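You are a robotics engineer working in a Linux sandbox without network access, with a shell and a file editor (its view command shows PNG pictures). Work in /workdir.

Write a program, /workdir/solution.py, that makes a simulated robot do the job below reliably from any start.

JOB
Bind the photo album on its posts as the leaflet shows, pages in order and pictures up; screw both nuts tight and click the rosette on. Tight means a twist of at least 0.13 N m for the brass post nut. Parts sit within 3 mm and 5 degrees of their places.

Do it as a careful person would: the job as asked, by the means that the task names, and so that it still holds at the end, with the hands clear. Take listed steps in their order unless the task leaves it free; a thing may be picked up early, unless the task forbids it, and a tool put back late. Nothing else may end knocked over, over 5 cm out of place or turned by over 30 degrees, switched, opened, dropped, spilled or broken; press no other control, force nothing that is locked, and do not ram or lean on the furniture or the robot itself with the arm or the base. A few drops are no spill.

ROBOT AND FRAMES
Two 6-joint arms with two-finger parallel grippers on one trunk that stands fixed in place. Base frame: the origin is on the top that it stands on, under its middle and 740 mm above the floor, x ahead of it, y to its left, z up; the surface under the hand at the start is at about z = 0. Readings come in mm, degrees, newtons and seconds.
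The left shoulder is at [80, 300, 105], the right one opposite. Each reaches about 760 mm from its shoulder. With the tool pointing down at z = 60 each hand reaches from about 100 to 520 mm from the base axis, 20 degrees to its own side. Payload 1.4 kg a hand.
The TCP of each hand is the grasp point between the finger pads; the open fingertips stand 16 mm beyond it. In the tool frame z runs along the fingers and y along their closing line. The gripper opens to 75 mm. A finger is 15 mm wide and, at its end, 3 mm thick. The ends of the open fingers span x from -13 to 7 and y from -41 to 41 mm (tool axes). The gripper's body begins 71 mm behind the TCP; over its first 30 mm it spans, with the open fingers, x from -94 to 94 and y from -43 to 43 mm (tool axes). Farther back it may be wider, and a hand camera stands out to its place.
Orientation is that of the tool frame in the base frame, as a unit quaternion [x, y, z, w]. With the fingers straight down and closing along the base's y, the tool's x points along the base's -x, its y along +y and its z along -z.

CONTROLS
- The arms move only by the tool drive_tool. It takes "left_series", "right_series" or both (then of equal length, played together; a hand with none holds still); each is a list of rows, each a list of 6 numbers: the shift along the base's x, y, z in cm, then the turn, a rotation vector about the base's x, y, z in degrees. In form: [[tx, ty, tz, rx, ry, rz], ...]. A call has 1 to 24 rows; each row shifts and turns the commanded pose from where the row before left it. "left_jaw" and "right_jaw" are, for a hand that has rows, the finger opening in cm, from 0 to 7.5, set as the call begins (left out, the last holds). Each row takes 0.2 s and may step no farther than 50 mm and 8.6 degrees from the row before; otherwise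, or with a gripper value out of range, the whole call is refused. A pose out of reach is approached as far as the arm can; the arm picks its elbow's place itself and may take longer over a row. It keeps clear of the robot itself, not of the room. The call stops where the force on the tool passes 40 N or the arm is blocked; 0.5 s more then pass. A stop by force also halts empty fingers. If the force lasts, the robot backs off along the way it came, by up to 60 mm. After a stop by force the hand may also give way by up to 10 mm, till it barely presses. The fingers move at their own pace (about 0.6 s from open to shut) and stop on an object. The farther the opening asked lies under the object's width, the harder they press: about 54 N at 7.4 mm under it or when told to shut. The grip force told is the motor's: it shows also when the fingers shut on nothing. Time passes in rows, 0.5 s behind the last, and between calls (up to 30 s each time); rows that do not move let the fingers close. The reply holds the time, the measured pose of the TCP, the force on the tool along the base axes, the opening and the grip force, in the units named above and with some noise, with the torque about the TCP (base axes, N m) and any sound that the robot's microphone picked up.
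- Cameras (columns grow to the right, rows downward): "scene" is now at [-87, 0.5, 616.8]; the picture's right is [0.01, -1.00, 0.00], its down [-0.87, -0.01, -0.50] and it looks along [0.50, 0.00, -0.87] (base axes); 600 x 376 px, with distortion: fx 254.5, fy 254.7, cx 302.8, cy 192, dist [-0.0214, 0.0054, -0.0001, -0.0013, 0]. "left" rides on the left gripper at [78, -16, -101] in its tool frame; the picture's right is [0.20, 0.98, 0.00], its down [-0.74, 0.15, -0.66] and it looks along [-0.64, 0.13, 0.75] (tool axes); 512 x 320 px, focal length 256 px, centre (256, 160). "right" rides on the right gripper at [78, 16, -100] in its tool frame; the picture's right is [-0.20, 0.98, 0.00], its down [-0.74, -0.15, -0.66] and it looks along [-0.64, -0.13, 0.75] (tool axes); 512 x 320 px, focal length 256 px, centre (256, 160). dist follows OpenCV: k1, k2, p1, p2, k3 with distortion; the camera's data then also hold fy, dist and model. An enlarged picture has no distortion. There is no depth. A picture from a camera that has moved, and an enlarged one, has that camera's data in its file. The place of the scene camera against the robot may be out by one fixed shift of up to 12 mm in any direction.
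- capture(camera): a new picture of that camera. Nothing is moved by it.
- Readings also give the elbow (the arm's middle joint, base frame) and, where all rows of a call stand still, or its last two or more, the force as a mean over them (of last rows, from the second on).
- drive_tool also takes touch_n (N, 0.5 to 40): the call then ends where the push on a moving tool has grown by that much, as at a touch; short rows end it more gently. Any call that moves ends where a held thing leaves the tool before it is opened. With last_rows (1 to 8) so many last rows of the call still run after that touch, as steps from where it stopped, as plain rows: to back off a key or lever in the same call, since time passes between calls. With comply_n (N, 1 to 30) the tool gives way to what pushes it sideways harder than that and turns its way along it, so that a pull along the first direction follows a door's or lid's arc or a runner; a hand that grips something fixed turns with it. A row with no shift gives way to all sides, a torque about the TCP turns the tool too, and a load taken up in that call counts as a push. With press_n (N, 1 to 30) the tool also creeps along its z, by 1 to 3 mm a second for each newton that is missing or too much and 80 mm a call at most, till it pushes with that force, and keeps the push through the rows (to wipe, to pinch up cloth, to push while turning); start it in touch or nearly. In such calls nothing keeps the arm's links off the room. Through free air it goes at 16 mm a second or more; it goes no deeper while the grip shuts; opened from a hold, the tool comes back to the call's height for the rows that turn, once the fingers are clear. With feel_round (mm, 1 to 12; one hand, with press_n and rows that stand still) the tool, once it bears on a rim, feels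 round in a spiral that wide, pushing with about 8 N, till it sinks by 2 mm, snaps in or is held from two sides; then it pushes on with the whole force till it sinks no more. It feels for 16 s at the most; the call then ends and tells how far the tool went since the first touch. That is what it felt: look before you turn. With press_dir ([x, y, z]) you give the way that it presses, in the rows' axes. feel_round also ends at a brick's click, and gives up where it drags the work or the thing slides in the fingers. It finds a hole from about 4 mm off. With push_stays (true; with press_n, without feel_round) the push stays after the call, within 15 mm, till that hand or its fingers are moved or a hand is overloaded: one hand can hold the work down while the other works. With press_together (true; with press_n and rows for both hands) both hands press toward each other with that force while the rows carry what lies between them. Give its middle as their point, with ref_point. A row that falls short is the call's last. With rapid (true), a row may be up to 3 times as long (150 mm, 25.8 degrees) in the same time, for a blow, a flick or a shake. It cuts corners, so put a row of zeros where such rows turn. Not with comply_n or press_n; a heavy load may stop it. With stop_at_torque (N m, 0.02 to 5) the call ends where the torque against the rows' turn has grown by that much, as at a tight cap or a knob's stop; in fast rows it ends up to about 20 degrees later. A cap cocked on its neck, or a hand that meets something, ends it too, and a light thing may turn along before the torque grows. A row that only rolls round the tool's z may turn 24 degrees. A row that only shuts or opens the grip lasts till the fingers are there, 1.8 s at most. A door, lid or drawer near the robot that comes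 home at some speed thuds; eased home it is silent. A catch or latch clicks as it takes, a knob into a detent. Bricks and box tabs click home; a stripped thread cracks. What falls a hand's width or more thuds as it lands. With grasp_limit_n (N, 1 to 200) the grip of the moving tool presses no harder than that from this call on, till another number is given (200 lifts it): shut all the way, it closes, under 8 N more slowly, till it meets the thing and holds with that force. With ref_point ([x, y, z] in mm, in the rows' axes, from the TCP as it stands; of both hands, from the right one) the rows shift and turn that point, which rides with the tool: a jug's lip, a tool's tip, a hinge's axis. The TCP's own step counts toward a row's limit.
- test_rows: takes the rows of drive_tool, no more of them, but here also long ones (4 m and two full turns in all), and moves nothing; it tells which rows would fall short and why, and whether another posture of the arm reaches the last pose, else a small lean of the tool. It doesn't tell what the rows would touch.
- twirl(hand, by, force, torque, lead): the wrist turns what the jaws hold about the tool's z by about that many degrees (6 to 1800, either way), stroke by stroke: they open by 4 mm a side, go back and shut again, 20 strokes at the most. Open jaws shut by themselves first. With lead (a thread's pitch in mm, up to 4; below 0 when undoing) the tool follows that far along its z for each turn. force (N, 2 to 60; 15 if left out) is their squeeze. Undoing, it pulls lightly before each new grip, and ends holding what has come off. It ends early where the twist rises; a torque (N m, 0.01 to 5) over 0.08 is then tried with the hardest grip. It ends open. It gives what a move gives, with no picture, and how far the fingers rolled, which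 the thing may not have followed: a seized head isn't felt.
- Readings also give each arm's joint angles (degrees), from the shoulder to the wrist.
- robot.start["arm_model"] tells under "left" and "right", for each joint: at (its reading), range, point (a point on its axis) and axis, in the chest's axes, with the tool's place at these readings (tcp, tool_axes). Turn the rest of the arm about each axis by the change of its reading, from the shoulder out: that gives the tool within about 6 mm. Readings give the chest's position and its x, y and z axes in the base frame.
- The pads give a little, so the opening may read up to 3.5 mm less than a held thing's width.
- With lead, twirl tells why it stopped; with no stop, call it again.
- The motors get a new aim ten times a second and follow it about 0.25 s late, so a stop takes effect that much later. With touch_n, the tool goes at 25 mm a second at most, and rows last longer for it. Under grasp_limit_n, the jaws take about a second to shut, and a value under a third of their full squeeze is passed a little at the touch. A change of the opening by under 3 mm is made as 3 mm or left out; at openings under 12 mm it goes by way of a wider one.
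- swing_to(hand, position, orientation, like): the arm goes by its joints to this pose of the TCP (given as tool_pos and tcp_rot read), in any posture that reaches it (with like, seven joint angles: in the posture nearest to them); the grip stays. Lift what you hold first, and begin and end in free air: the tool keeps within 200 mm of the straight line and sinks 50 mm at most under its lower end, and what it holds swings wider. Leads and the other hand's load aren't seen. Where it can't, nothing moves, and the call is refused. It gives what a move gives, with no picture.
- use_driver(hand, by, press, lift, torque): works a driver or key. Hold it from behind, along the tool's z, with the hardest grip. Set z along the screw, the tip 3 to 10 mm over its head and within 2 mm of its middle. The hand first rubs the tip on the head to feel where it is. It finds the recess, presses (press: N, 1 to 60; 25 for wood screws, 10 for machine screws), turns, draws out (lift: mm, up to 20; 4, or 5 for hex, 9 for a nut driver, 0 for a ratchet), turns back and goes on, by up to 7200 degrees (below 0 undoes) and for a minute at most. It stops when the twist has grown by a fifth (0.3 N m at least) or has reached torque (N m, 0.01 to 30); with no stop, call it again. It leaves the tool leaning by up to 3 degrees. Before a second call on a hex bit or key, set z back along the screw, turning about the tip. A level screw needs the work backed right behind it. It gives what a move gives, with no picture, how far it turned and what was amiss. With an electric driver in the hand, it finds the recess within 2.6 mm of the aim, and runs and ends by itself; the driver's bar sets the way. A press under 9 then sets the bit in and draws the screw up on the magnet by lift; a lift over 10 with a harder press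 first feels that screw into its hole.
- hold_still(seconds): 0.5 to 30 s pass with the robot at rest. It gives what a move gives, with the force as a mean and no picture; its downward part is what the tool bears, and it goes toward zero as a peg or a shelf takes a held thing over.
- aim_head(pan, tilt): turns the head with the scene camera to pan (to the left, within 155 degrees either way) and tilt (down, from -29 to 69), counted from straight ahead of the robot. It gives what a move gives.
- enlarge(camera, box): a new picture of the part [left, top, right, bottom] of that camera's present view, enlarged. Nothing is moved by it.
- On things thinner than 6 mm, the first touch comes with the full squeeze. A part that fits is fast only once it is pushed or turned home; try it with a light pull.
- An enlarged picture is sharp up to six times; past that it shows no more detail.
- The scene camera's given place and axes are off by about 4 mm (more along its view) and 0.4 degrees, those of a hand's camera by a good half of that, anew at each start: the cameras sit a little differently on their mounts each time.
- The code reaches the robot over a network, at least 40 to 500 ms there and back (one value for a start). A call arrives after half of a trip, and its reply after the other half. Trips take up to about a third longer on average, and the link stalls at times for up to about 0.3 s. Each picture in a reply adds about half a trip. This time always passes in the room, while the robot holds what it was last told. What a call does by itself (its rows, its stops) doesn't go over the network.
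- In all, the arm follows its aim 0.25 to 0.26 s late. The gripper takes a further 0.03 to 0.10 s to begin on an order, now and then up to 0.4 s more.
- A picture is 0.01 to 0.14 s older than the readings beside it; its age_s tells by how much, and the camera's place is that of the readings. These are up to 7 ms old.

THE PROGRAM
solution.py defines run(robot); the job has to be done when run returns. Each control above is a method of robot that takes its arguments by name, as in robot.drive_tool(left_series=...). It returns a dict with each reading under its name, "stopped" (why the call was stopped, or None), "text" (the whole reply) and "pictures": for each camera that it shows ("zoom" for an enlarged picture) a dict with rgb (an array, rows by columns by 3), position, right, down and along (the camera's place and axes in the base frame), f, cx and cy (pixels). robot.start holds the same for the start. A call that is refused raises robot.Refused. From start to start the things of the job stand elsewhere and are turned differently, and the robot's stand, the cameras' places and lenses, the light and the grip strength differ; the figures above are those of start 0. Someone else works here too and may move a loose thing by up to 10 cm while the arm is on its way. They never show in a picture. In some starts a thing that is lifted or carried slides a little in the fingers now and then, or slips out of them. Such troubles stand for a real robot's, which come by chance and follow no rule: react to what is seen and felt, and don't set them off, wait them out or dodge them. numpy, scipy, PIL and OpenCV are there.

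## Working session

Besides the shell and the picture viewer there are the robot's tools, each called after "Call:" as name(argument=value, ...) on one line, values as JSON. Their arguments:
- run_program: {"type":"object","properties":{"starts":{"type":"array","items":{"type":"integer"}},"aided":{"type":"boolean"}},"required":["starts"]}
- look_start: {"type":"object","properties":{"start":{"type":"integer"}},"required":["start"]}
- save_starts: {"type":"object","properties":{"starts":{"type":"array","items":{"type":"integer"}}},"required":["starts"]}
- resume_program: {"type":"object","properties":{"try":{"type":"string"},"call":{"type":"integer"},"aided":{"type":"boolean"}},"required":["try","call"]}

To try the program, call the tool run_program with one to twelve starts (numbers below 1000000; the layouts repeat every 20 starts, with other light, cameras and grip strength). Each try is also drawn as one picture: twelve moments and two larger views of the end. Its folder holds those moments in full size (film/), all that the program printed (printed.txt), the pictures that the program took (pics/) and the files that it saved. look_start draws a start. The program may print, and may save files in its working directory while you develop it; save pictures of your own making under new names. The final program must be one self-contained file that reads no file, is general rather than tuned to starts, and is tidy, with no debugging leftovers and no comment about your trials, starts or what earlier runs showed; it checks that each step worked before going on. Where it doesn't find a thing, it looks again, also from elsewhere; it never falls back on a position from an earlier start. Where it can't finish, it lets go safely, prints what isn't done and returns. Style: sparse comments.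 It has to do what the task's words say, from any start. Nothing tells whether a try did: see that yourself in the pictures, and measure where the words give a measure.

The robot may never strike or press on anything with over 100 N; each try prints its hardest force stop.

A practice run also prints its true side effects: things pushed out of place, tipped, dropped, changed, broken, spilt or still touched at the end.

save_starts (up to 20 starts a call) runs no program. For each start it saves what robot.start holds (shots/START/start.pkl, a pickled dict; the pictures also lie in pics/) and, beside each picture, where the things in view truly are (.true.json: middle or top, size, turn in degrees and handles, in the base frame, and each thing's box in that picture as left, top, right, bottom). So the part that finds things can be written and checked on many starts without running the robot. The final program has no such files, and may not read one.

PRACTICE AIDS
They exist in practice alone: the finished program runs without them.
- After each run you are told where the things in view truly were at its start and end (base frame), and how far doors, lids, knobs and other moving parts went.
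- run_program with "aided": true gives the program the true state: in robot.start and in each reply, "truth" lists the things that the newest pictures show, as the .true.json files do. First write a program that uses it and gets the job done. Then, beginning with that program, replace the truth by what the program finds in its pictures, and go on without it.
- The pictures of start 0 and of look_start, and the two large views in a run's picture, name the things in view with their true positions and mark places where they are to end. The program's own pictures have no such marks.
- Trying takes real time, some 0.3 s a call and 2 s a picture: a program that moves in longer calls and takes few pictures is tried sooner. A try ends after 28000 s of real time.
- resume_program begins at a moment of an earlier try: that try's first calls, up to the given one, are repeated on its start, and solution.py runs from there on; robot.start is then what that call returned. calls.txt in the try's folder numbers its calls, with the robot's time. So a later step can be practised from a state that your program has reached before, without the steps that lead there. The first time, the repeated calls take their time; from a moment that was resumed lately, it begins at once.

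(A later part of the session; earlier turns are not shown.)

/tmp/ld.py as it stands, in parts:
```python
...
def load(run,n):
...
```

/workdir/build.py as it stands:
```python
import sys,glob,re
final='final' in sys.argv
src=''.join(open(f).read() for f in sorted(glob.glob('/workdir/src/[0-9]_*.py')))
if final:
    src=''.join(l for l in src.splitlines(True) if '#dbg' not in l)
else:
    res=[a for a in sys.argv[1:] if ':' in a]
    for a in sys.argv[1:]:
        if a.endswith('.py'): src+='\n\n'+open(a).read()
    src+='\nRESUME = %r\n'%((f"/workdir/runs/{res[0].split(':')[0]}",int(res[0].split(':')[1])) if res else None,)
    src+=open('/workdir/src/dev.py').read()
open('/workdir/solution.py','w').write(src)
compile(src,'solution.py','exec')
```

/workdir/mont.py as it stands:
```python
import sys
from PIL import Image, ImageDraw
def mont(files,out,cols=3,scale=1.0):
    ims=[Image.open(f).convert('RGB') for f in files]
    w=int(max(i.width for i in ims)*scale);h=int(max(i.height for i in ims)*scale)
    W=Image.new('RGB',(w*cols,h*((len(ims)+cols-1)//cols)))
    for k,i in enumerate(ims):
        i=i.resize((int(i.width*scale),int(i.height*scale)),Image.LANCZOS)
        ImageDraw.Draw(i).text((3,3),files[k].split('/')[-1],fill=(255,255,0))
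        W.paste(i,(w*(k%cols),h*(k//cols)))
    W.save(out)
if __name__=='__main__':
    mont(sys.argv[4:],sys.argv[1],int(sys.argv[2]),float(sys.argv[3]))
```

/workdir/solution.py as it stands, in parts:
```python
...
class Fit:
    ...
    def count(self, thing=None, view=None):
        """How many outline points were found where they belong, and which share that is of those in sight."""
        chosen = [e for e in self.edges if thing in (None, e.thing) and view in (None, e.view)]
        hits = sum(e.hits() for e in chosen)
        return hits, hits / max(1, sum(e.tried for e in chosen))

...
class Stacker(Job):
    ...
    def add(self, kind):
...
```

```bash
cd /workdir; cat src/2_vision.py
```

```text
# Colours as (log red/green, log blue/green), relative to the grey mat.
HUES = dict(blue=(-0.36, 0.37), yellow=(0.19, -0.78), pink=(0.6, 0.25), green=(-0.48, -0.43), orange=(0.54, -0.6),
            cover=(-0.5, 0.03), back=(-0.5, 0.03), spacer=(0.27, -0.39), posts=(0.26, -0.8), nut=(0.28, -0.95),
            rosette=(1.05, 0.05))
RADIUS = dict(nut=10.4, rosette=13.8)
PAGES = ('blue', 'yellow', 'pink', 'green', 'orange')
PHOTO = ((-25, 9), (-67, 67))
LABELS = [((-19.3, -1), (22, 67)), ((-19.3, -1), (-67, -22))]


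def half_width(kind):
    return 8.0 if kind == 'spacer' else 28.0


def thickness(kind):
    return dict(spacer=4.0, cover=5.0, back=5.0, nut=14.0, rosette=12.0).get(kind, 3.0)


def holes(kind):
    return POSTS - [20.0 * (kind == 'spacer'), 0]


def shapes(kind):
    """Convex pieces whose outlines show in a picture: the 'body', an 'inlay' of other colour, or a 'hole'."""
    if kind == 'posts':
        tip = [(2.4, POST_TOP - 10), (2.4, POST_TOP - 1.5), (1.4, POST_TOP)]
        return [('tip', lathe(tip, at, 16)) for at in POSTS]
    if kind == 'nut':
        return [('body', lathe([(10.25, 5), (10.25, 13.2), (9.5, 14)])), ('body', lathe([(6, 0), (6, 5)])), ('hole', lathe([(2.7, 14)], n=16))]
    if kind == 'rosette':
        return [('body', lathe([(14.1, 2), (14.1, 9), (11, 12)], n=12))]
    w, t = half_width(kind), thickness(kind)
    out = [('body', block((-w, w), (-75, 75), (0, t)))]
    if kind != 'back':
        out += [('hole', lathe([(3.1, t)], at, 24)) for at in holes(kind)]
    if kind in PAGES:
        out.append(('inlay', block(*PHOTO, (t, t + 4))))
    if kind == 'cover':
        out += [('inlay', block(*label, (t + 0.3,))) for label in LABELS]
    return out


def chroma(rgb):
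    log = np.log(np.maximum(rgb, 0) + 6)
    return np.stack([log[..., 0] - log[..., 1], log[..., 2] - log[..., 1]], -1)


def likeness(colours, kind, pale=1.0):
    """0 to 1: how well chroma values fit a kind's hue, with more room in saturation than in tint."""
    hue, richest = np.array(HUES[kind]), 1.75 if kind == 'spacer' else 2.1
    size = np.linalg.norm(hue)
    along = colours @ hue / size ** 2
    across = colours @ np.array([-hue[1], hue[0]]) / size / (0.05 + 0.2 * size)
    return np.clip((along / pale - 0.35) / 0.35, 0, 1) * np.clip((richest - along) / 0.5, 0, 1) * np.exp(-0.5 * across ** 2)


class Thing:
    def __init__(self, kind, T):
        self.kind, self.T = kind, T
        self.shapes = shapes(kind) if kind in HUES else []
        self.views, self.astray = [], False

    @property
    def p(self):
        return self.T[:3, 3]

    def points(self):
        return carry(self.T, np.vstack([points for _, points in self.shapes]))


class View:
    """A picture. Its camera is a Thing that several views may share."""

    def __init__(self, picture, camera, cast):
        self.rgb = picture['rgb'].astype(np.float32)
        self.f, self.centre = picture['f'], np.array([picture['cx'], picture['cy']], float)
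        self.camera, self.cast = camera, cast
        self.size = np.array(self.rgb.shape[1::-1])
        self.clear = np.ones(self.rgb.shape[:2], np.float32)

    def project(self, points):
        q = (points - self.camera.p) @ self.camera.T[:3, :3]
        return q[..., :2] / np.maximum(q[..., 2:], 1) * self.f + self.centre - 0.5, q[..., 2]

    def on_plane(self, uv, z):
        ray = self.camera.T[:3, :3] @ np.r_[(np.asarray(uv) + 0.5 - self.centre) / self.f, 1]
        return self.camera.p + ray * (z - self.camera.p[2]) / min(ray[2], -1e-3)

    def sample(self, image, uv):
        grid = uv.reshape(len(uv), -1, 2).astype(np.float32)
        return cv2.remap(image, grid, None, cv2.INTER_LINEAR).reshape(uv.shape[:-1] + image.shape[2:])

    def sees(self, points):
        uv, depth = self.project(np.atleast_2d(points))
        return (self.sample(self.clear, uv) > 0.99) & (depth > 15)

    def hide(self, points, margin=3):
        uv, depth = self.project(points)
        if depth.max() > 10:
            hull = cv2.convexHull(np.clip(uv, -8000, 8000).round().astype(np.int32))
            cv2.fillConvexPoly(self.clear, hull, 0)
            cv2.polylines(self.clear, [hull], True, 0, 2 * margin)

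    def colours(self, rgb):
        return chroma(rgb) - self.cast

    def margin(self, thing):
        """The colours along a flat part's top by its holes, as far as they are in sight."""
        w = half_width(thing.kind)
        X = carry(thing.T, block((w - 12, w - 8, w - 4), np.linspace(-70, 70, 15), (thickness(thing.kind),)))
        return self.colours(self.sample(self.rgb, self.project(X)[0]))[self.sees(X)]

    def sheen(self, thing):
        """How much of its saturation a flat part's top keeps; seen at a slant it pales."""
        colours, hue = self.margin(thing), np.array(HUES[thing.kind])
        return 1.0 if len(colours) < 6 else float(np.clip(np.percentile(colours @ hue, 35) / (hue @ hue), 0.3, 1))

    def shows(self, thing):
        """Whether a flat part's own colour is seen where it is thought to be."""
        like = likeness(self.margin(thing), thing.kind, self.sheen(thing))
        DBG.log('   shows', thing.kind, len(like), like.sum() / max(1, len(like)))  #dbg
        return like.sum() > 0.45 * max(len(like), 6)

    def backdrop(self, kind, centre):
        """How pale a round part may be taken to be, given what surrounds it; its sides mirror that."""
        uv = self.project(centre + carry(pose(R=self.camera.T[:3, :3]), lathe([(RADIUS[kind] + 8, 0)])))[0]
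        hue = np.array(HUES[kind])
        along = self.colours(self.sample(self.rgb, uv)) @ hue / (hue @ hue)
        return 0.42 + 1.8 * np.clip(np.percentile(along, 75), 0, 0.3)

    def plan(self, xs, ys, z):
        """The picture laid flat on a level plane (rows along x, columns along y), and where it is valid."""
        uv, depth = self.project(np.stack([*np.meshgrid(xs, ys, indexing='ij'), np.full((len(xs), len(ys)), z)], -1))
        return self.sample(self.rgb, uv), self.sample(self.clear, uv) * (depth > 15)

    def outline(self, points, step):
        """Points along the outline of a convex piece, their outward normals in the picture, and their segments."""
        uv, depth = self.project(points)
        if depth.min() < 5 or (uv.max(0) < 0).any() or (uv.min(0) > self.size).any():
            return None
        a = cv2.convexHull(uv.astype(np.float32), returnPoints=False)[:, 0]
        b = np.roll(a, -1)
        length = np.linalg.norm(uv[b] - uv[a], axis=1) + 1e-9
        ends = np.cumsum(length)
        step = np.clip(ends[-1] / 20, 1.0, step)
        s = np.arange(step / 2, ends[-1], max(step, ends[-1] / 600))
        k = np.searchsorted(ends, s)
        t = 1 - (ends[k] - s) / length[k]
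        if len(points) <= 8:
            straight = np.minimum(t, 1 - t) * length[k] > 2
            k, t = k[straight], t[straight]
        a, b = a[k], b[k]
        t = t * depth[a] / (t * depth[a] + (1 - t) * depth[b])
        normal = unit(uv[b] - uv[a]) @ np.array([[0, -1], [1, 0]])
        normal *= np.sign(((uv[a] - uv.mean(0)) * normal).sum(1))[:, None]
        return points[a] + (points[b] - points[a]) * t[:, None], normal, a, b


class Edges:
    """Where the outlines of one thing are found in one view."""

    def __init__(self, view, thing, reach):
        self.view, self.thing = view, thing
        rows, self.tried, self.holes = [np.zeros((0, 8))], 0, []
        self.pales = (0.42, 1.1) if thing.kind in RADIUS else (1.0,) if thing.kind == 'posts' else (view.sheen(thing),)
        for role, local in thing.shapes:
            points = carry(thing.T, local)
            found = view.outline(points, 4.0)
            if found is None or (role in ('hole', 'inlay') and (view.camera.p - thing.p) @ thing.T[:3, 2] < 0):
                continue
            X, normal, a, b = found
            low = np.maximum(local[a, 2], local[b, 2]) < local[:, 2].min() + 0.01
            low &= np.ptp(local[:, 2]) > 0
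            keep = view.sees(X) & ~(low & (role == 'tip')) if len(X) else np.zeros(0, bool)
            if keep.sum() < 4:
                continue
            X, normal, low = X[keep], normal[keep] * (1 if role in ('body', 'tip') else -1), low[keep]
            uv, depth = view.project(X)
            span = min(reach, 3.0) if role == 'hole' else reach
            offset, good = self.search(uv, normal, np.clip(span * view.f / np.median(depth), 2, 40), role)
            weight = np.where(low, 0.3, 1.0) * dict(tip=2.0, hole=1.5).get(role, 1.0)
            rows.append(np.c_[carry(inv(thing.T), X), uv + normal * offset[:, None], normal, weight][good])
            self.tried += len(X)
            if role == 'hole':
                self.holes.append(good.mean())
        rows = np.vstack(rows)
        self.local, self.uv, self.normal, self.weight = rows[:, :3], rows[:, 3:5], rows[:, 5:7], rows[:, 7]

    def search(self, uv, normal, span, role):
        view = self.view
        s = np.arange(-np.ceil(span) - 3, np.ceil(span) + 3.1, 0.5)
        tangent = normal[:, ::-1] * [1, -1]
        grid = (uv[:, None, None] + normal[:, None, None] * s[:, None, None]
                + tangent[:, None, None] * np.array([-1.0, 0, 1])[:, None])
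        rgb, clear = view.sample(view.rgb, grid).mean(2), view.sample(view.clear, grid).min(2) > 0.99
        like = np.mean([likeness(view.colours(rgb), self.thing.kind, pale) for pale in self.pales], 0)
        if role == 'hole':
            light = np.log(rgb.sum(2) + 18)
            like = like * np.exp(-0.5 * ((light - np.median(light[:, :4])) / 0.14) ** 2)
        inner, outer = (rgb[:, 1:-11] + rgb[:, 3:-9]) / 2, (rgb[:, 9:-3] + rgb[:, 11:-1]) / 2
        step = (like[:, 1:-11] + like[:, 3:-9] - like[:, 9:-3] - like[:, 11:-1]) / 2 * (clear[:, 1:-11] & clear[:, 11:-1])
        change, s = rgb[:, 5:-7] - rgb[:, 7:-5], s[6:-6]
        slope = np.maximum((change * unit(inner - outer)).sum(2), 0)
        best = (np.maximum(step, 0) ** 2 * np.sqrt(slope) * np.exp(-0.5 * (s / span) ** 2)).argmax(1)
        each = np.arange(len(uv))
        slope = np.maximum((change * unit(inner - outer)[each, best][:, None]).sum(2), 0) ** 2
        offset = s[best]
        for _ in range(2):
            w = slope * np.exp(-0.5 * (s - offset[:, None]) ** 2 / 1.2 ** 2) + 1e-12
            offset = (w * s).sum(1) / w.sum(1)
        return offset, (step[each, best] > 0.35) & (np.abs(offset - s[best]) < 2)

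    def misfit(self):
        """Distances in pixels, their slopes against a shift of the points, the points, and pixels per mm."""
        view = self.view
        X = carry(self.thing.T, self.local)
        uv, depth = view.project(X)
        flat = (uv + 0.5 - view.centre) / view.f
        slope = np.c_[self.normal, -(self.normal * flat).sum(1)] @ view.camera.T[:3, :3].T * (view.f / depth)[:, None]
        return ((uv - self.uv) * self.normal).sum(1), slope, X, view.f / depth

    def hits(self):
        r, _, _, scale = self.misfit()
        return int((np.abs(r) < np.maximum(1.0, 0.6 * scale)).sum())


class Fit:
    """Moves the free things (cameras or parts, each with a prior covariance) till the outlines match the views."""

    def __init__(self, views, things, free, reaches=(4, 2, 1, 1)):
        self.slot = {thing: slice(6 * i, 6 * i + 6) for i, thing in enumerate(free)}
        first = {thing: thing.T.copy() for thing in free}
        for reach in reaches:
            self.edges = [Edges(view, thing, reach) for view in views for thing in things]
            for _ in range(4):
                H, g = np.zeros((6 * len(free),) * 2), np.zeros(6 * len(free))
                for thing, k in self.slot.items():
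                    H[k, k] = np.linalg.inv(free[thing])
                    g[k] = H[k, k] @ between(first[thing], thing.T)
                for edges in self.edges:
                    if len(edges.uv) < 4:
                        continue
                    r, slope, X, scale = edges.misfit()
                    J = np.zeros((len(r), len(g)))
                    for thing, sign in ((edges.thing, 1), (edges.view.camera, -1)):
                        if thing in self.slot:
                            J[:, self.slot[thing]] = sign * np.c_[slope, np.cross(X - thing.p, slope)]
                    soft = np.maximum(0.5, 0.25 * reach * scale)
                    w = edges.weight / (1 + (r / soft) ** 2) / (1 + soft ** 2) * 0.8
                    H += J.T @ (J * w[:, None])
                    g += J.T @ (w * r)
                d = -np.linalg.solve(H, g) if free else g
                for thing, k in self.slot.items():
                    thing.T = nudge(thing.T, d[k])
        self.cov = np.linalg.inv(H) if free else H
        DBG.fit(self, views, things)  #dbg

    def covariance(self, thing):
        return self.cov[self.slot[thing], self.slot[thing]]

    def count(self, thing=None, view=None):
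        """How many outline points were found where they belong, and which share that is of those in sight."""
        chosen = [e for e in self.edges if thing in (None, e.thing) and view in (None, e.view)]
        hits = sum(e.hits() for e in chosen)
        return hits, hits / max(1, sum(e.tried for e in chosen))

    def holds(self, thing=None, view=None, hits=30, share=0.5):
        n, part = self.count(thing, view)
        return n >= hits and part >= share


def stencil(kind, yaw, mm):
    """Weights that add up a flat part's colour where it belongs and take it off around it and on its inlays."""
    k = np.arange(-86, 86.1, mm)
    x, y = np.moveaxis(np.stack(np.meshgrid(k, k, indexing='ij'), -1) @ spin(z=yaw)[:2, :2], -1, 0)
    w = half_width(kind)
    body = (np.abs(x) < w) & (np.abs(y) < 75)
    rim = (np.abs(x) < w + 9) & (np.abs(y) < 84) & ~((np.abs(x) < w + 3) & (np.abs(y) < 78))
    inlay = np.zeros_like(body)
    for xs, ys in [PHOTO] if kind in PAGES else LABELS if kind == 'cover' else []:
        inlay |= (x > xs[0]) & (x < xs[1]) & (y > ys[0]) & (y < ys[1])
    body &= ~inlay
    return (body / body.sum() - rim / rim.sum() - 0.7 * inlay / max(1, inlay.sum())).astype(np.float32)


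def spot_flat(view, kind, xs, ys, z, most, mm=2.0):
    """Rough poses of flat parts of one kind within a region, best first."""
    xs, ys = np.arange(xs[0] - 90, xs[1] + 90, mm), np.arange(ys[0] - 90, ys[1] + 90, mm)
    rgb, clear = view.plan(xs, ys, z + thickness(kind))
    like = (likeness(view.colours(rgb), kind) * clear).astype(np.float32)
    yaws = np.arange(-84, 96, 6) if kind in ('spacer', 'back') else np.arange(-174, 186, 6)
    best, which = np.full(like.shape, -1.0, np.float32), np.zeros(like.shape)
    for yaw in yaws:
        score = cv2.filter2D(like, -1, stencil(kind, yaw, mm), borderType=cv2.BORDER_CONSTANT)
        which[score > best] = yaw
        best = np.maximum(best, score)
    edge = int(88 / mm)
    best[:edge], best[-edge:], best[:, :edge], best[:, -edge:] = -1, -1, -1, -1
    X, Y = np.meshgrid(xs, ys, indexing='ij')
    found = []
    while len(found) < most and best.max() > 0.2:
        i = np.unravel_index(best.argmax(), best.shape)
        T = shift(X[i], Y[i], z) @ spin(z=which[i])
        found.append(Thing(kind, T))
        local = np.abs(np.stack([X - X[i], Y - Y[i]], -1) @ T[:2, :2])
        best[(local[..., 0] < 1.6 * half_width(kind)) & (local[..., 1] < 100)] = -1
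    return found


def spot_round(view, kind, xs, ys, z):
    """Rough middles of the nuts or rosettes within a region, best first."""
    xs, ys, r = np.arange(xs[0] - 20, xs[1] + 20.0), np.arange(ys[0] - 20, ys[1] + 20.0), RADIUS[kind]
    rgb, clear = view.plan(xs, ys, z)
    like = likeness(view.colours(cv2.GaussianBlur(rgb, (0, 0), 1)), kind, 1.1 if kind == 'nut' else 0.85) * clear
    out = np.hypot(*np.mgrid[-25:26, -25:26])
    disc, ring = out < r - 1, (out > r + 6) & (out < r + 10)
    score = cv2.filter2D(like.astype(np.float32), -1, disc / disc.sum() - 1.5 * ring / ring.sum(), borderType=cv2.BORDER_CONSTANT)
    found = []
    while score.max() > 0.4 and len(found) < 8:
        i, j = np.unravel_index(score.argmax(), score.shape)
        found.append(np.array([xs[i], ys[j], z]))
        cv2.circle(score, (int(j), int(i)), int(1.8 * r), 0, -1)
    return found


def middle(thing):
    return carry(thing.T, (0, 0, 9.5 if thing.kind == 'nut' else 6))


def round_part(kind, centre, axis):
    side = unit(np.cross(axis, (0.01, 1, 0.02)))
    thing = Thing(kind, pose(R=np.c_[side, np.cross(axis, side), axis]))
    thing.T = shift(*(centre - middle(thing))) @ thing.T
    return thing


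class Patch:
    """The bit of a view round a nut or rosette, at 3 pixels a mm, to try silhouettes on."""

    def __init__(self, view, kind, centre):
        self.view = view
        self.uv, depth = view.project(centre)
        self.scale = 3 * depth / view.f
        grid = self.uv + np.stack(np.mgrid[-90:91, -90:91][::-1], -1) / self.scale
        self.rgb = view.sample(cv2.GaussianBlur(view.rgb, (0, 0), 0.6), grid)
        self.clear = view.sample(view.clear, grid)
        self.like = ((likeness(view.colours(self.rgb), kind, view.backdrop(kind, centre)) - 0.5) * self.clear).astype(np.float32)

    def pixels(self, points):
        return (self.view.project(points)[0] - self.uv) * self.scale + 90

    def match(self, thing, play):
        """Area in square mm that speaks for a pose, when its silhouette may shift by some mm; and that shift."""
        mask, n = np.zeros((181, 181), np.float32), int(3 * play)
        for _, points in thing.shapes:
            cv2.fillConvexPoly(mask, cv2.convexHull((16 * self.pixels(carry(thing.T, points))).astype(np.int32)), 1, shift=4)
        score = cv2.matchTemplate(self.like, mask[n:181 - n, n:181 - n], cv2.TM_CCORR)
        return score.max() / 9, (np.array(cv2.minMaxLoc(score)[3]) - n) / 3

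    def shows_top(self, thing):
        """Above 0 if the face seen is the top: a nut's is plain, without a collar; the rosette's has no hole."""
        light, offset = np.log(self.rgb.sum(2) + 18), 3 * self.match(thing, 3)[1]

        def rings(image, radii):
            points = carry(thing.T, lathe([(r, thickness(thing.kind)) for r in radii], n=64))
            return self.view.sample(image.astype(np.float32), offset + self.pixels(points))

        if thing.kind == 'rosette':
            return 5 * (rings(light, (0.5, 1, 1.5)).mean() - rings(light, (5, 6)).mean()) + 1.5
        detail = np.abs(cv2.GaussianBlur(light, (0, 0), 0.7) - cv2.GaussianBlur(light, (0, 0), 1.4))
        return 2 * np.log(0.024 / np.percentile(rings(detail, (5, 5.5, 6, 6.5)), 95))


def axis_of(patches, kind, centre, leans):
    """The axis of a round part that explains its silhouettes and end faces: plumb, or at one of the leans."""
    def outline(axis):
        return np.mean([patch.match(round_part(kind, centre, axis), 8)[0] for patch in patches])

    def face(patch, axis):
        facing = unit(patch.view.camera.p - centre) @ axis
        if abs(facing) < 0.6:
            return 0
        top = patch.shows_top(round_part(kind, centre, np.sign(facing) * axis))
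        return np.clip(top, -1.5, 2) if facing > 0 else np.clip(-top, -2, 0.5)

    def merit(axis):
        plumb = (0.01 if len(leans) > 3 else 0.02 if kind == 'nut' else 0.04) * (abs(axis[2]) == 1)
        return outline(axis) * (1 + plumb / len(patches) ** 0.7) + 3 * np.mean([face(patch, axis) for patch in patches])

    def leaning(angle, azimuth):
        return (spin(z=azimuth) @ spin(y=angle))[:3, 2]

    angle, azimuth = max(((a, b) for a in leans for b in range(0, 360, 15)), key=lambda k: merit(leaning(*k)))
    play = (-6, 0, 6) if len(leans) > 3 else (0,)
    axis = max((leaning(angle + a, azimuth + b) for a in play for b in range(-9, 10, 3)), key=merit)
    axes = [UP, -UP, axis]
    DBG.log('   axis', axis, np.array([merit(a) for a in axes]))  #dbg
    return max(axes, key=merit)


def read_round(kind, views, centre, leans):
    """The pose of a nut or rosette, its axis from all the views and its place from the last; None if it isn't one."""
    for _ in range(2):
        patches = [Patch(view, kind, centre) for view in views]
        thing = round_part(kind, centre, axis_of(patches, kind, centre, leans))
        thing.T = max((thing.T @ spin(z=a) for a in range(0, 30, 3)), key=lambda T: patches[-1].match(Thing(kind, T), 8)[0])
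        fit = Fit(views[-1:], [thing], {thing: spread(5, 0.1)}, (5, 2.5, 1.2, 1))
        centre = middle(thing)
    area = patches[-1].match(thing, 2)[0]
    DBG.log('   round', kind, centre, thing.T[:3, 2], fit.count(), area)  #dbg
    return thing if fit.holds(hits=10, share=0.3) and area > 0.55 * RADIUS[kind] ** 2 else None


def swing_camera(view, things, degrees):
    """Coarse search for the turn of a camera that lays the things' colours on their models."""
    colours = view.colours(cv2.GaussianBlur(view.rgb, (0, 0), 1))
    a = np.radians(np.arange(-degrees, degrees + 0.1, 0.7))
    turns = view.camera.T[:3, :3] @ Rotation.from_rotvec(block(a, a, a[::3])).as_matrix()
    score = np.zeros(len(turns))
    for thing in things:
        if thing.kind in LEAFLET + ['back']:
            like = (likeness(colours, thing.kind) * view.clear).astype(np.float32)
            like, w, ys = cv2.GaussianBlur(like, (0, 0), 1.5), half_width(thing.kind), np.linspace(-70, 70, 8)
            for xs, along, weight in (((3 - w, w - 4), ys, 1), ((-w - 7, w + 7), ys, -0.8), ((0,), (-71, 71), 2), ((0,), (-83, 83), -2)):
                q = np.einsum('nj,kji->kni', carry(thing.T, block(xs, along, (3,))) - view.camera.p, turns)
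                score += weight * view.sample(like, q[..., :2] / np.maximum(q[..., 2:], 1) * view.f + view.centre).sum(1)
    view.camera.T = pose(view.camera.p, turns[score.argmax()])


def picture_pose(picture):
    axes = np.array([picture['right'], picture['down'], picture['along']]).T
    return pose(picture['position'], Rotation.from_matrix(axes).as_matrix())


def frame(T, f, centre, size, points, most=6.0):
    """The box to enlarge so that it holds the points."""
    q = carry(inv(T), points)
    uv = q[:, :2] / np.maximum(q[:, 2:], 10) * f + centre
    low, high = np.clip(uv.min(0), 0, size), np.clip(uv.max(0), 0, size)
    half = size / 2 * np.clip(((high - low) / size).max(), 1 / most, 0.9)
    middle = np.clip((low + high) / 2, half, size - half)
    return [int(round(v)) for v in (*(middle - half), *(middle + half))]


class Head:
    """The scene camera. Once aimed it stays put, so one corrected pose serves for all its pictures."""

    def __init__(self, robot):
        self.robot, self.cast = robot, np.zeros(2)

    def aim(self, pan, tilt):
        self.robot.aim_head(pan=pan, tilt=tilt)
        self.robot.hold_still(seconds=0.5)
        picture = self.robot.capture(camera='scene')['pictures']['scene']
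        self.camera = Thing('camera', picture_pose(picture))
        self.lens = picture['f'], np.array([picture['cx'], picture['cy']]), np.array(picture['rgb'].shape[1::-1])

    def look(self, points):
        box = frame(self.camera.T, *self.lens, points)
        return View(self.robot.enlarge(camera='scene', box=box)['pictures']['zoom'], self.camera, self.cast)


def colour_cast(view, xs, ys):
    """Chroma of the grey mat, taken as the commonest nearly neutral colour in a region."""
    rgb, clear = view.plan(np.arange(*xs, 4.0), np.arange(*ys, 4.0), MAT)
    rgb = rgb[(clear > 0.99) & (rgb.mean(-1) > 60) & (rgb.max(-1) < 245)]
    colours, cast = chroma(rgb), np.zeros(2)
    for width in (0.15, 0.1, 0.06):
        near = np.linalg.norm(colours - cast, axis=1) < width
        if near.sum() > 50:
            cast = np.median(colours[near], axis=0)
    return cast
```

```bash
cd /workdir; cat /tmp/stops.py; sed -n 1,60p src/dev.py
```

```text
import pickle,sys,glob
for d in sorted(glob.glob(f'/workdir/runs/{sys.argv[1]}*')):
    c=pickle.load(open(d+'/rec.pkl','rb'))
    for n,x in enumerate(c[1:],1):
        s=x[2].get('stopped')
        if s and 'torque' not in s and 'touch' not in s: print(d[-8:],n,x[0],[k for k in x[1]],s[:110])
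        h=x[2].get('heard')
        if h and 'snap' not in str(h): print(d[-8:],n,'heard',h)


import os, pickle, time, traceback
np.set_printoptions(suppress=True, precision=2, linewidth=200)


DEG = np.array([1, 1, 1, 57.3, 57.3, 57.3])


class _P(pickle.Pickler):
    def persistent_id(self, o):
        if isinstance(o, Recorder): return 'robot'
        if isinstance(o, type) and globals().get(o.__name__) is o: return o.__name__


def patch(job):
    for a in job.arms:
        if not hasattr(a, 'origin'):
            a.origin = (a.warp(a.zero) @ a.home - a.home)[:3, 3]
    return job


class Dbg:
    draw = None
    n = 0
    t = 0.0
    t0 = time.time()

    def log(self, *a):
        def r(x):
            if isinstance(x, (list, tuple)): return type(x)(r(y) for y in x)
            return round(float(x), 2) if isinstance(x, (float, np.floating)) else x
        print(f'[{self.n} {self.t:.0f}s {time.time() - self.t0:.0f}r]', *[r(x) for x in a])

    def save(self, job):
        if self.draw is None:
            with open(f'state{self.n}.pkl', 'wb') as f: _P(f).dump(job)
        self.log('SAVED', self.n)

    def load(self, robot):
        if RESUME and os.path.exists(f'{RESUME[0]}/state{RESUME[1]}.pkl'):
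            u = pickle.Unpickler(open(f'{RESUME[0]}/state{RESUME[1]}.pkl', 'rb'))
            u.persistent_load = lambda k: robot if k == 'robot' else globals()[k]
            self.n = RESUME[1]
            robot.calls += [None] * self.n
            return patch(u.load())

    def truth(self, robot, word):
        r = robot.calls[-1][2] if robot.calls[-1] else {}
        return [(t['centre'], t['yaw'], t['tilt']) for t in r.get('truth', []) if word in t['name']]

    def reply(self, arm, r):
        extra = {k: v for k, v in r.items() if k not in ('text', 'pictures', 'time_s', 'stopped', 'truth') and not k.startswith(('left_', 'right_', 'chest', 'head')) and 'allow' not in k and 'stops so far' not in k}
        if (r['stopped'] and 'torque grew' not in r['stopped']) or (extra and not r['stopped']):
            self.log('   reply', arm.side, r['stopped'], extra)

    def fit(self, fit, views, things):
        if self.draw is None:
            return
        for v in views:
```

```bash
cd /workdir; cat > /tmp/show.py <<'E'
import pickle,sys,numpy as np
c=pickle.load(open(f'/workdir/runs/{sys.argv[1]}/rec.pkl','rb'))
side=sys.argv[4] if len(sys.argv)>4 else 'left'
for n in range(int(sys.argv[2]),int(sys.argv[3])+1):
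    x=c[n]
    if x is None: continue
    r=x[2]
    if side+'_tool_pos' in r:
        rows=np.array(x[1].get(side+'_series',[[0]*6]))
        print(n,x[0],'sum',(rows.sum(0)[:3]*10).round(1),'pos',r[side+'_tool_pos'],'F',r[side+'_force'],'gap',r[side+'_finger_gap'],'q',r[side+'_joint angles'])
    else: print(n,x[0])
E
python3 /tmp/show.py 056_start138 922 937; ls shots | tr '\n' ' '; python3 - <<'E'
import json,glob
for s in (0,18):
    f=sorted(glob.glob(f'/workdir/shots/{s}/pics/*scene.true.json'))
    if f:
        t=json.load(open(f[0]))
        print(s,[ (x['name']) for x in (t if isinstance(t,list) else t['things'])])
E
```

```text
922 enlarge
923 drive_tool sum [-25.9 -28.7 -52.9] pos [124.8, 379.8, 42.1] F [1.4, 1.2, 0.8] gap 44.1 q [-35.3, -13.0, 0.0, 139.3, 68.9, 89.5, -41.4]
924 enlarge
925 drive_tool sum [  3.1   0.8 -15.9] pos [127.9, 380.8, 26.0] F [-1.2, -0.6, 0.5] gap 44.1 q [-35.2, -10.6, 0.0, 141.3, 64.2, 89.3, -41.0]
926 drive_tool sum [-0.1 -0.4 -7.6] pos [128.3, 380.6, 21.1] F [3.5, -0.2, 12.0] gap 44.1 q [-34.9, -10.0, 0.0, 142.1, 62.7, 89.4, -40.5]
927 drive_tool sum [-0.5 -0.2 -2.7] pos [126.6, 379.7, 19.8] F [6.2, -0.3, 19.7] gap 43.7 q [-34.9, -9.8, 0.0, 142.5, 62.5, 89.6, -40.4]
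928 drive_tool sum [-0.   0.   1.5] pos [127.9, 380.6, 20.6] F [5.4, 0.4, 17.5] gap 43.7 q [-34.8, -10.0, 0.0, 142.3, 62.6, 89.6, -40.3]
929 drive_tool sum [-0.   0.   1.5] pos [128.0, 380.6, 20.8] F [3.5, -1.2, 14.4] gap 43.7 q [-34.8, -10.0, 0.0, 142.2, 62.6, 89.6, -40.3]
930 drive_tool sum [-0.   0.   1.5] pos [128.0, 380.7, 21.0] F [5.1, -0.6, 10.6] gap 44.1 q [-35.0, -10.1, 0.0, 142.2, 62.6, 89.5, -40.3]
931 drive_tool sum [-0.   0.   1.5] pos [128.2, 380.6, 21.6] F [1.4, -0.3, 1.4] gap 44.1 q [-35.0, -10.3, 0.0, 142.2, 62.7, 89.5, -40.3]
932 drive_tool sum [0. 0. 0.] pos [128.3, 379.8, 21.3] F [0.2, 1.9, 0.0] gap 27.0 q [-35.0, -10.4, 0.0, 142.3, 62.7, 89.1, -40.5]
933 drive_tool sum [-0.4  0.1 20. ] pos [127.6, 379.7, 40.7] F [1.3, -0.5, -0.8] gap 27.0 q [-35.3, -12.9, 0.0, 139.3, 68.2, 89.1, -40.5]
934 drive_tool sum [24.7 27.1 53.5] pos [154.5, 405.8, 94.3] F [-1.2, -2.3, -1.2] gap 27.0 q [-37.1, -8.2, 0.0, 122.6, 79.8, 89.2, -42.2]
935 enlarge
936 test_rows
937 drive_tool sum [ 9.690e+01 -3.219e+02 -2.000e-01] pos [245.6, 348.0, 95.8] F [-1.9, -1.9, -0.2] gap 0.0 q [-3.3, -1.4, 0.0, 115.1, 77.2, 91.6, -48.2]
0 1 10 11 12 13 14 15 16 17 18 19 2 3 4 5 6 7 8 9 0 ['blue album page', 'brown spacer strip', 'yellow album page', 'brown spacer strip', 'pink album page', 'brown spacer strip', 'green album page', 'brown spacer strip', 'orange album page', 'brown spacer strip', 'teal front cover', 'brass post nut', 'brass post nut', 'red rosette stud', 'letter e block', 'heart block']
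18 ['blue album page', 'brown spacer strip', 'yellow album page', 'brown spacer strip', 'pink album page', 'brown spacer strip', 'green album page', 'brown spacer strip', 'orange album page', 'brown spacer strip', 'teal front cover', 'brass post nut', 'brass post nut', 'letter w block', 'letter t block', 'letter n block']
```

```bash
cd /workdir; cat /tmp/pics.py; ls runs/056_start138/pics | awk -F_ '$1>=920 && $1<=940' | tr '\n' ' '
```

```text
import pickle,sys,cv2,os
run=sys.argv[1]; c=pickle.load(open(f'/workdir/runs/{run}/rec.pkl','rb'))
out=[]
for n in map(int,sys.argv[2:]):
    for k,p in (c[n][2].get('pictures') or {}).items():
        f=f'/tmp/p_{n}.png'; cv2.imwrite(f,cv2.imdecode(p['rgb'],1)[...,::-1]); out.append(f)
os.system(f'python3 /workdir/mont.py /tmp/m.png {min(3,len(out))} 1.0 '+' '.join(out))
```

```bash
cd /workdir; python3 /tmp/pics.py 056_start138 922 924 935 1054 1056 1062 >/dev/null; sed -n 585,598p runs/056_start138/log.txt | cut -c1-200
```

```text
[777 984s 1511r] SAVED 777
[800 1014s 1532r]    axis [0.41 0.91 0.  ] [302.15 290.4  273.98]
[800 1014s 1532r]    axis [0.41 0.91 0.  ] [325.77 314.63 283.85]
[800 1014s 1532r]    round rosette [131.9  379.67   6.18] [-0.  0.  1.] (52, 0.58) 316.33
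[920 1037s 1571r] plan rosette [131.86 379.58   6.  ] [-0.  0.  1.] left (-6.58, 12, -10) 2.79 10 7 (array([270.58,  89.14,  34.29]), 240.0)
[922 1044s 1572r]    axis [0.21 0.98 0.  ] [331.94 322.75 238.18]
[922 1044s 1573r]    axis [0.16 0.99 0.  ] [331.29 321.1  236.89]
[922 1044s 1573r]    round rosette [130.63 377.49   6.2 ] [-0. -0.  1.] (65, 0.84) 314.11
[924 1047s 1574r]    axis [-0.31  0.95  0.  ] [313.19 303.21 207.39]
[924 1047s 1574r]    axis [-0.31  0.95  0.  ] [313.93 304.19 207.63]
[924 1047s 1574r]    round rosette [131.9  377.43   6.09] [ 0. -0.  1.] (55, 0.77) 271.81
[927 1051s 1577r] at grip [-1.11 -0.66  1.47  0.15  0.58  0.19] [ 6.2 -0.3 19.7]
[932 1057s 1580r] gripped rosette 27.0 [0.2 1.9 0. ]
[935 1060s 1583r] holds 27.0 [-2.65  1.53 21.12] [-0.55  0.75 -1.81 -0.28  0.08  0.34] (33, 0.55)
```

View /tmp/m.png

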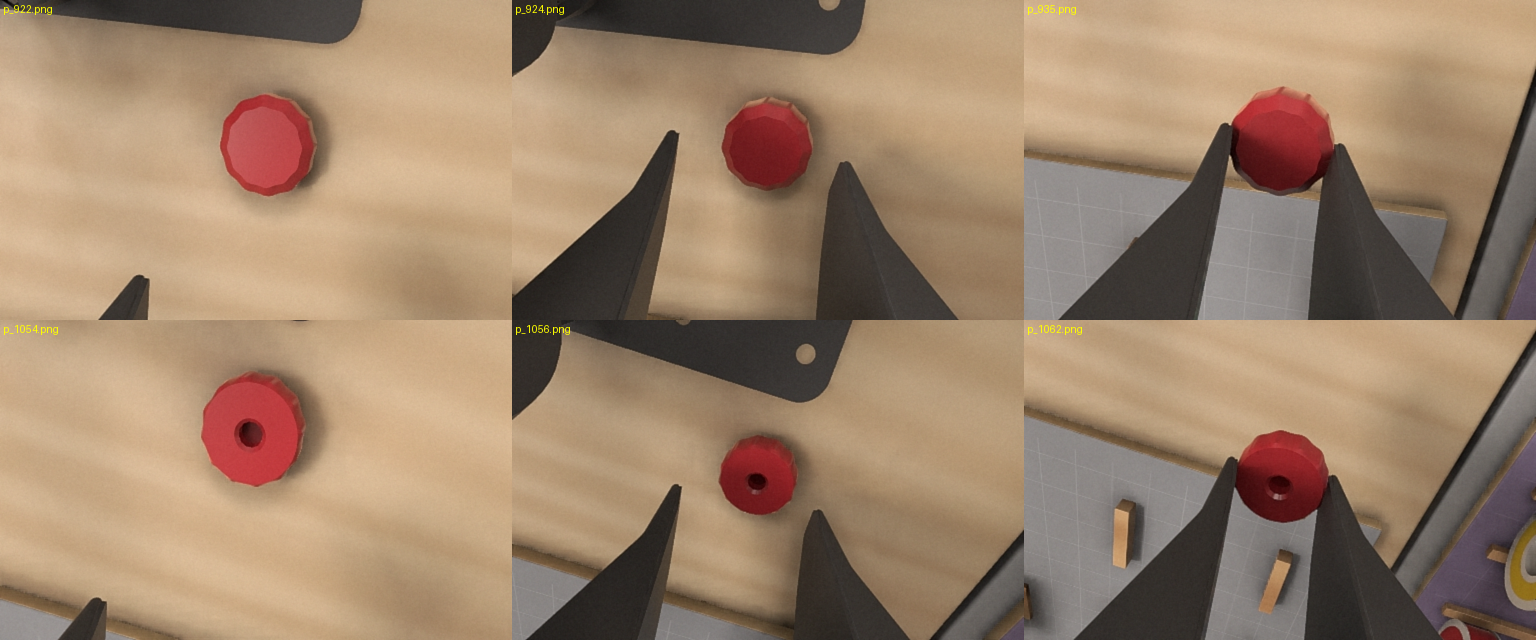

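```bash
cd /workdir; for r in runs/053_* runs/056_*; do echo "$r back $(grep -m1 -E '\] back \[' $r/log.txt | sed 's/.*back//') | nut arms: $(grep -E 'plan (nut|rosette)' $r/log.txt | grep -oE ' (left|right) ' | tr -d '\n' | sed 's/ //g;s/left/L/g;s/right/R/g') | flat: $(grep -E '\] grips ' $r/log.txt | grep -oE ' (left|right) ' | tr -d '\n' | sed 's/ //g;s/left/L/g;s/right/R/g') | $(tail -1 $r/log.txt | cut -c1-30)"; done
```

```text
runs/053_start100 back  [346.86  93.19   9.  ] 0.18 | nut arms: LLLLLLL | flat: LRRRLRLLRLL | The album is bound.
runs/053_start103 back  [354.19  87.63   9.  ] 0.11 | nut arms: LLLL | flat: LRRRLRLLRLL | The album is bound.
runs/053_start106 back  [355.94 197.74   9.  ] 0.05 | nut arms: LLLL | flat: LLRLLLLLLLL | The album is bound.
runs/053_start108 back  [306.23 141.68   9.  ] -0.1 | nut arms: LLLLL | flat: LLRLLLLLLLL | The album is bound.
runs/053_start109 back  [303.85 144.29   9.  ] -0.2 | nut arms: LLL | flat: LLRLLLLLLLL | The album is bound.
runs/053_start111 back  [356.32  99.36   9.  ] -0.48 | nut arms: LRLL | flat: LLRLLRLLRLLL | The album is bound.
runs/053_start112 back  [357.44  95.55   9.  ] 0.0 | nut arms: LLL | flat: LLRLLRLLRLL | Not done: the rosette.
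runs/053_start113 back  [362.36  86.1    9.  ] -0.02 | nut arms: LLL | flat: LRRRLRLLRLL | The album is bound.
runs/053_start114 back  [346.05 133.58   9.  ] -0.09 | nut arms: LLLLLLLLLLLLLLLLLLLLLLLLRRRRRLRRLRLLLRLLL | flat: LLRLLLLLLLL | The album is bound.
runs/053_start115 back  [342.05  93.54   9.  ] 0.17 | nut arms: LLL | flat: LRRRLRLLRLL | The album is bound.
runs/053_start116 back  [353.58  88.44   9.  ] -0.55 | nut arms: LLL | flat: LRRRLRLLRLL | The album is bound.
runs/053_start119 back  [300.1  134.21   9.  ] -0.28 | nut arms: LLL | flat: LLRLLLLLLLL | The album is bound.
runs/056_start120 back  [355.3   88.24   9.  ] -0.21 | nut arms: LLLLLL | flat: LRRRLRLLRLL | The album is bound.
runs/056_start121 back  [351.49  91.98   9.  ] 0.01 | nut arms: LLLL | flat: LRRRLRLLRLL | The album is bound.
runs/056_start122 back  [352.38  85.91   9.  ] -0.25 | nut arms: LLL | flat: LRRRLRLLRLL | The album is bound.
runs/056_start124 back  [353.28  84.11   9.  ] -0.26 | nut arms: LLLLL | flat: LRRRLRLLRLL | The album is bound.
runs/056_start125 back  [357.7   93.74   9.  ] 0.04 | nut arms: LLL | flat: LRRRLRLLRLL | The album is bound.
runs/056_start127 back  [356.31  90.85   9.  ] 0.36 | nut arms: LLL | flat: LRRRLRLLRLL | The album is bound.
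runs/056_start130 back  [346.4  290.37   9.  ] -0.33 | nut arms: LLLLL | flat: LLLLLLLLLLL | The album is bound.
runs/056_start131 back  [348.77  94.55   9.  ] -0.36 | nut arms: LLLL | flat: LRRRLRLLRLL | The album is bound.
runs/056_start132 back  [347.78  85.47   9.  ] -0.07 | nut arms: LLLL | flat: LRRRLRLLRLL | The album is bound.
runs/056_start134 back  [353.53 133.72   9.  ] 0.09 | nut arms: LLRLRRRRRLRLLL | flat: LLRLLLLLLLL | The album is bound.
runs/056_start137 back  [347.76  88.74   9.01] -0.24 | nut arms: LLLLL | flat: LRRRLRLLRLL | The album is bound.
runs/056_start138 back  [360.53 189.02   9.  ] 0.03 | nut arms: LLLLLLLLLLL | flat: LLRLLLLLLLL | The album is bound.
```

```bash
cd /workdir; python3 - <<'E'
import json,glob
for s in range(20):
    f=sorted(glob.glob(f'/workdir/shots/{s}/pics/*scene.true.json'))
    t=json.load(open(f[0])); t=t if isinstance(t,list) else t['things']
    print(s,[ ([round(v) for v in x['centre']], x.get('tilt')) for x in t if 'nut' in x['name'] or 'rosette' in x['name']], [([round(v) for v in x['centre']],x['yaw']) for x in t if 'cover' in x['name']])
E
```

```text
0 [([187, 244, 10], 90), ([143, 143, 7], 0), ([239, 66, 15], 0)] [([428, 282, 24], -90.0)]
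1 [([417, 146, 16], 0), ([406, 42, 16], 0), ([162, -58, 6], 0)] [([428, 282, 24], -90.0)]
2 [([136, 124, 7], 0), ([273, 5, 16], 0), ([217, 64, 15], 0)] [([428, 282, 24], -90.0)]
3 [([217, 35, 16], 0), ([218, -8, 16], 0), ([132, 161, 6], 0)] [([428, 282, 24], -90.0)]
4 [([139, -68, 7], 0), ([202, -13, 16], 0), ([195, 83, 13], 36)] [([428, 282, 24], -90.0)]
5 [([123, -18, 7], 0), ([147, 60, 7], 0), ([236, 22, 15], 0)] [([428, 282, 24], -90.0)]
6 [([91, 82, 7], 0), ([239, 256, 16], 0), ([175, 58, 6], 0)] [([428, 382, 24], -90.0)]
7 [([233, 161, 16], 0), ([102, 176, 7], 0), ([116, 55, 6], 0)] [([428, 282, 24], -90.0)]
8 [([235, 187, 16], 0), ([98, 20, 7], 0), ([151, 46, 15], 0)] [([378, 332, 24], -90.0)]
9 [([162, 134, 16], 0), ([231, 200, 16], 0), ([365, 198, 15], 0)] [([378, 332, 24], -90.0)]
10 [([74, 446, 7], 0), ([298, 345, 16], 0), ([291, 289, 15], 0)] [([428, 482, 24], -90.0)]
11 [([187, -126, 10], 90), ([277, 97, 16], 0), ([410, 146, 15], 0)] [([428, 282, 24], -90.0)]
12 [([206, -13, 16], 0), ([204, -148, 16], 0), ([192, 183, 12], 28)] [([428, 282, 24], -90.0)]
13 [([272, 76, 16], 0), ([177, 243, 7], 0), ([75, -105, 6], 0)] [([428, 282, 24], -90.0)]
14 [([168, 292, 7], 180), ([250, 234, 16], 0), ([115, 108, 6], 0)] [([428, 332, 24], -90.0)]
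15 [([286, 99, 16], 0), ([175, 113, 7], 0), ([85, -94, 6], 0)] [([428, 282, 24], -90.0)]
16 [([405, 99, 16], 0), ([201, 14, 16], 0), ([82, 62, 6], 0)] [([428, 282, 24], -90.0)]
17 [([187, -99, 10], 90), ([406, 128, 16], 0), ([144, 162, 6], 0)] [([428, 282, 24], -90.0)]
18 [([150, 266, 7], 0), ([156, -12, 7], 0)] [([428, 382, 24], -90.0)]
19 [([244, 171, 16], 0), ([490, 120, 16], 0), ([158, -92, 15], 0)] [([378, 332, 24], -90.0)]
```

```bash
cd /workdir; python3 - <<'E'
import cv2,glob,json,numpy as np
tiles=[]
for s in range(20):
    f=sorted(glob.glob(f'/workdir/shots/{s}/pics/*scene.png'))[0]
    im=cv2.imread(f); cam=json.load(open(f[:-4]+'.json'))
    t=json.load(open(f[:-4]+'.true.json')); t=t if isinstance(t,list) else t['things']
    c=[x for x in t if 'cover' in x['name']][0]['centre']
    p=np.array([c[0]+190,c[1]-192,80.])
    R=np.array([cam['right'],cam['down'],cam['along']]); q=R@(p-np.array(cam['position']))
    fx=cam.get('f',cam.get('fx')); u=int(q[0]/q[2]*fx+cam['cx']); v=int(q[1]/q[2]*fx+cam['cy'])
    crop=im[max(0,v-32):max(0,v-32)+60,max(0,u-60):max(0,u-60)+120]
    crop=cv2.resize(crop,(384,192),interpolation=cv2.INTER_CUBIC); cv2.putText(crop,str(s),(3,15),0,0.6,(0,0,255),2); tiles.append(crop)
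cv2.imwrite('/tmp/m.png',np.vstack([np.hstack(tiles[i:i+4]) for i in range(0,20,4)]))
E
```

```text
(no output)
```

View /tmp/m.png

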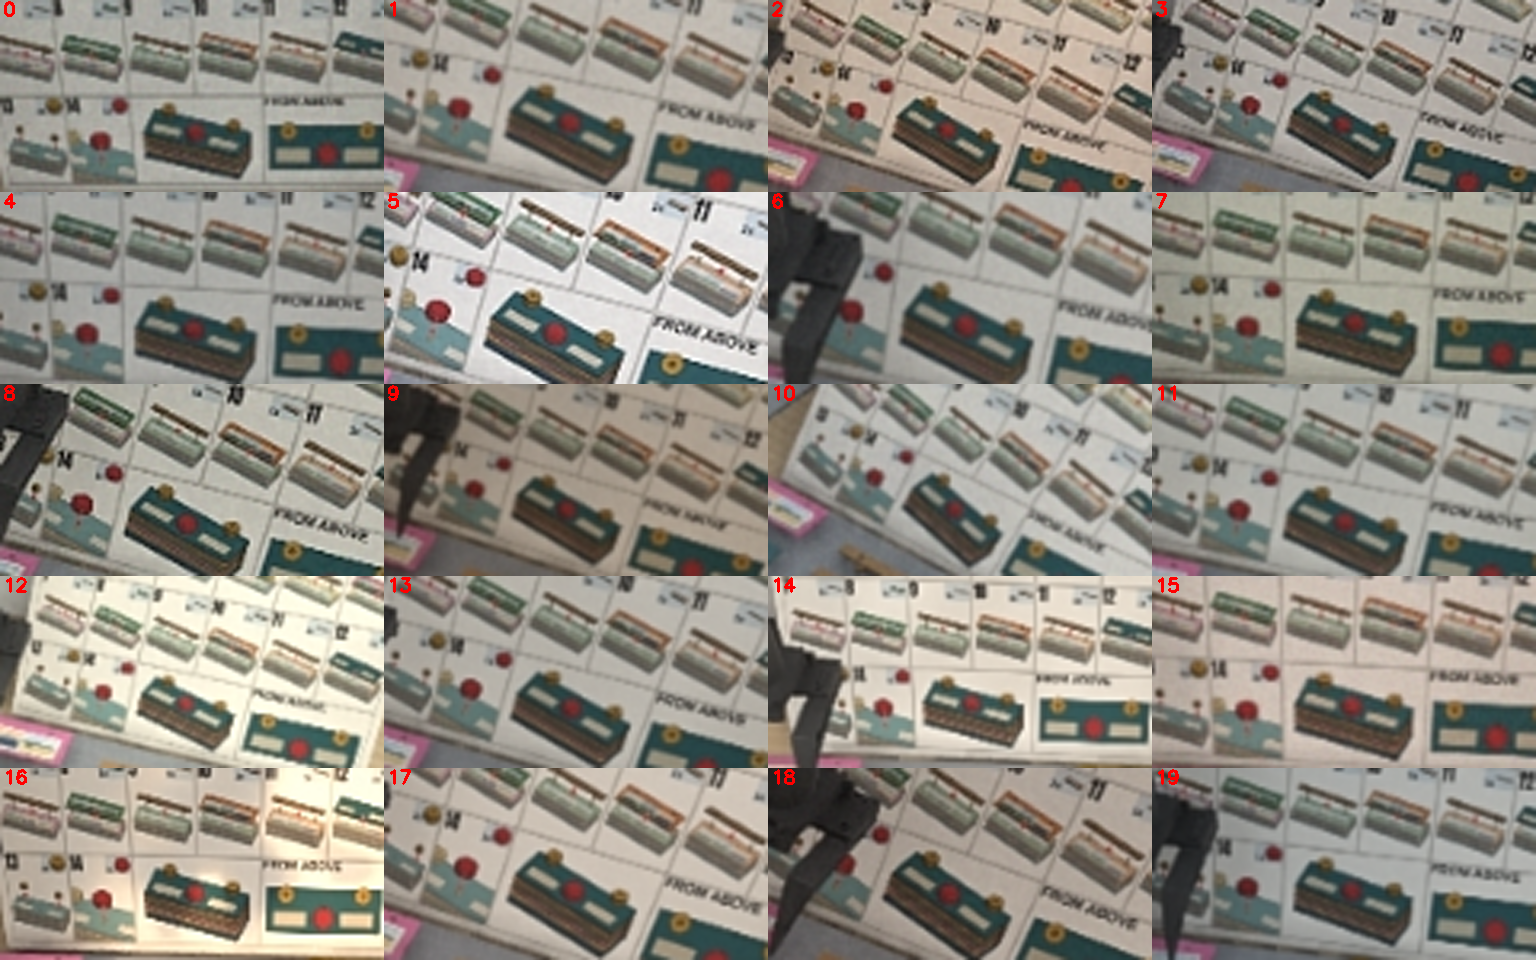

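```bash
cd /workdir; python3 - <<'E'
import json,glob
o=set()
for s in range(20):
    f=sorted(glob.glob(f'/workdir/shots/{s}/pics/*scene.true.json'))[0]
    t=json.load(open(f)); t=t if isinstance(t,list) else t['things']
    o.add(tuple(x['name'].split()[0] for x in t if 'page' in x['name']))
print(o)
E
cat > /tmp/lint.py <<'E'
import ast,sys,re,collections
src=open('/workdir/solution.py').read(); tree=ast.parse(src)
names=collections.Counter(n.id for n in ast.walk(tree) if isinstance(n,ast.Name) and isinstance(n.ctx,ast.Load))
attrs=collections.Counter(n.attr for n in ast.walk(tree) if isinstance(n,ast.Attribute) and isinstance(n.ctx,ast.Load))
for n in ast.walk(tree):
    if isinstance(n,(ast.FunctionDef,ast.ClassDef)) and not names[n.name] and not attrs[n.name] and not n.name.startswith('__'): print('unused def',n.name)
    if isinstance(n,ast.Attribute) and isinstance(n.ctx,ast.Store) and not attrs[n.attr]: print('unused attr',n.attr,n.lineno)
    if isinstance(n,ast.FunctionDef):
        loads={m.id for m in ast.walk(n) if isinstance(m,ast.Name) and isinstance(m.ctx,ast.Load)}
        for m in ast.walk(n):
            if isinstance(m,ast.Name) and isinstance(m.ctx,ast.Store) and m.id not in loads and m.id!='_': print('unused var',n.name,m.id,m.lineno)
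        for a in n.args.args:
            if a.arg not in loads and a.arg!='self': print('unused arg',n.name,a.arg)
for n in tree.body:
    if isinstance(n,ast.Assign):
        for m in ast.walk(n):
            if isinstance(m,ast.Name) and isinstance(m.ctx,ast.Store) and not names[m.id]: print('unused const',m.id)
L=src.splitlines()
print(len(L),'lines; >120:',sum(len(l)>120 for l in L),'>130:',sum(len(l)>130 for l in L),'max',max(map(len,L)),'docstrings',src.count('"""')//2,'comments',sum('#' in l for l in L))
print([w for w in ('DBG','open(','pickle','truth','DEG','RESUME') if w in src])
E
python3 build.py final; python3 /tmp/lint.py; python3 -m black --version; python3 -m pyflakes --version
```

```text
{('blue', 'yellow', 'pink', 'green', 'orange')}
unused def run
unused def on_plane
unused var depth fit 1763
unused attr twist 641
1920 lines; >120: 48 >130: 24 max 159 docstrings 110 comments 1
[]
python3.13: No module named black
python3.13: No module named pyflakes
```

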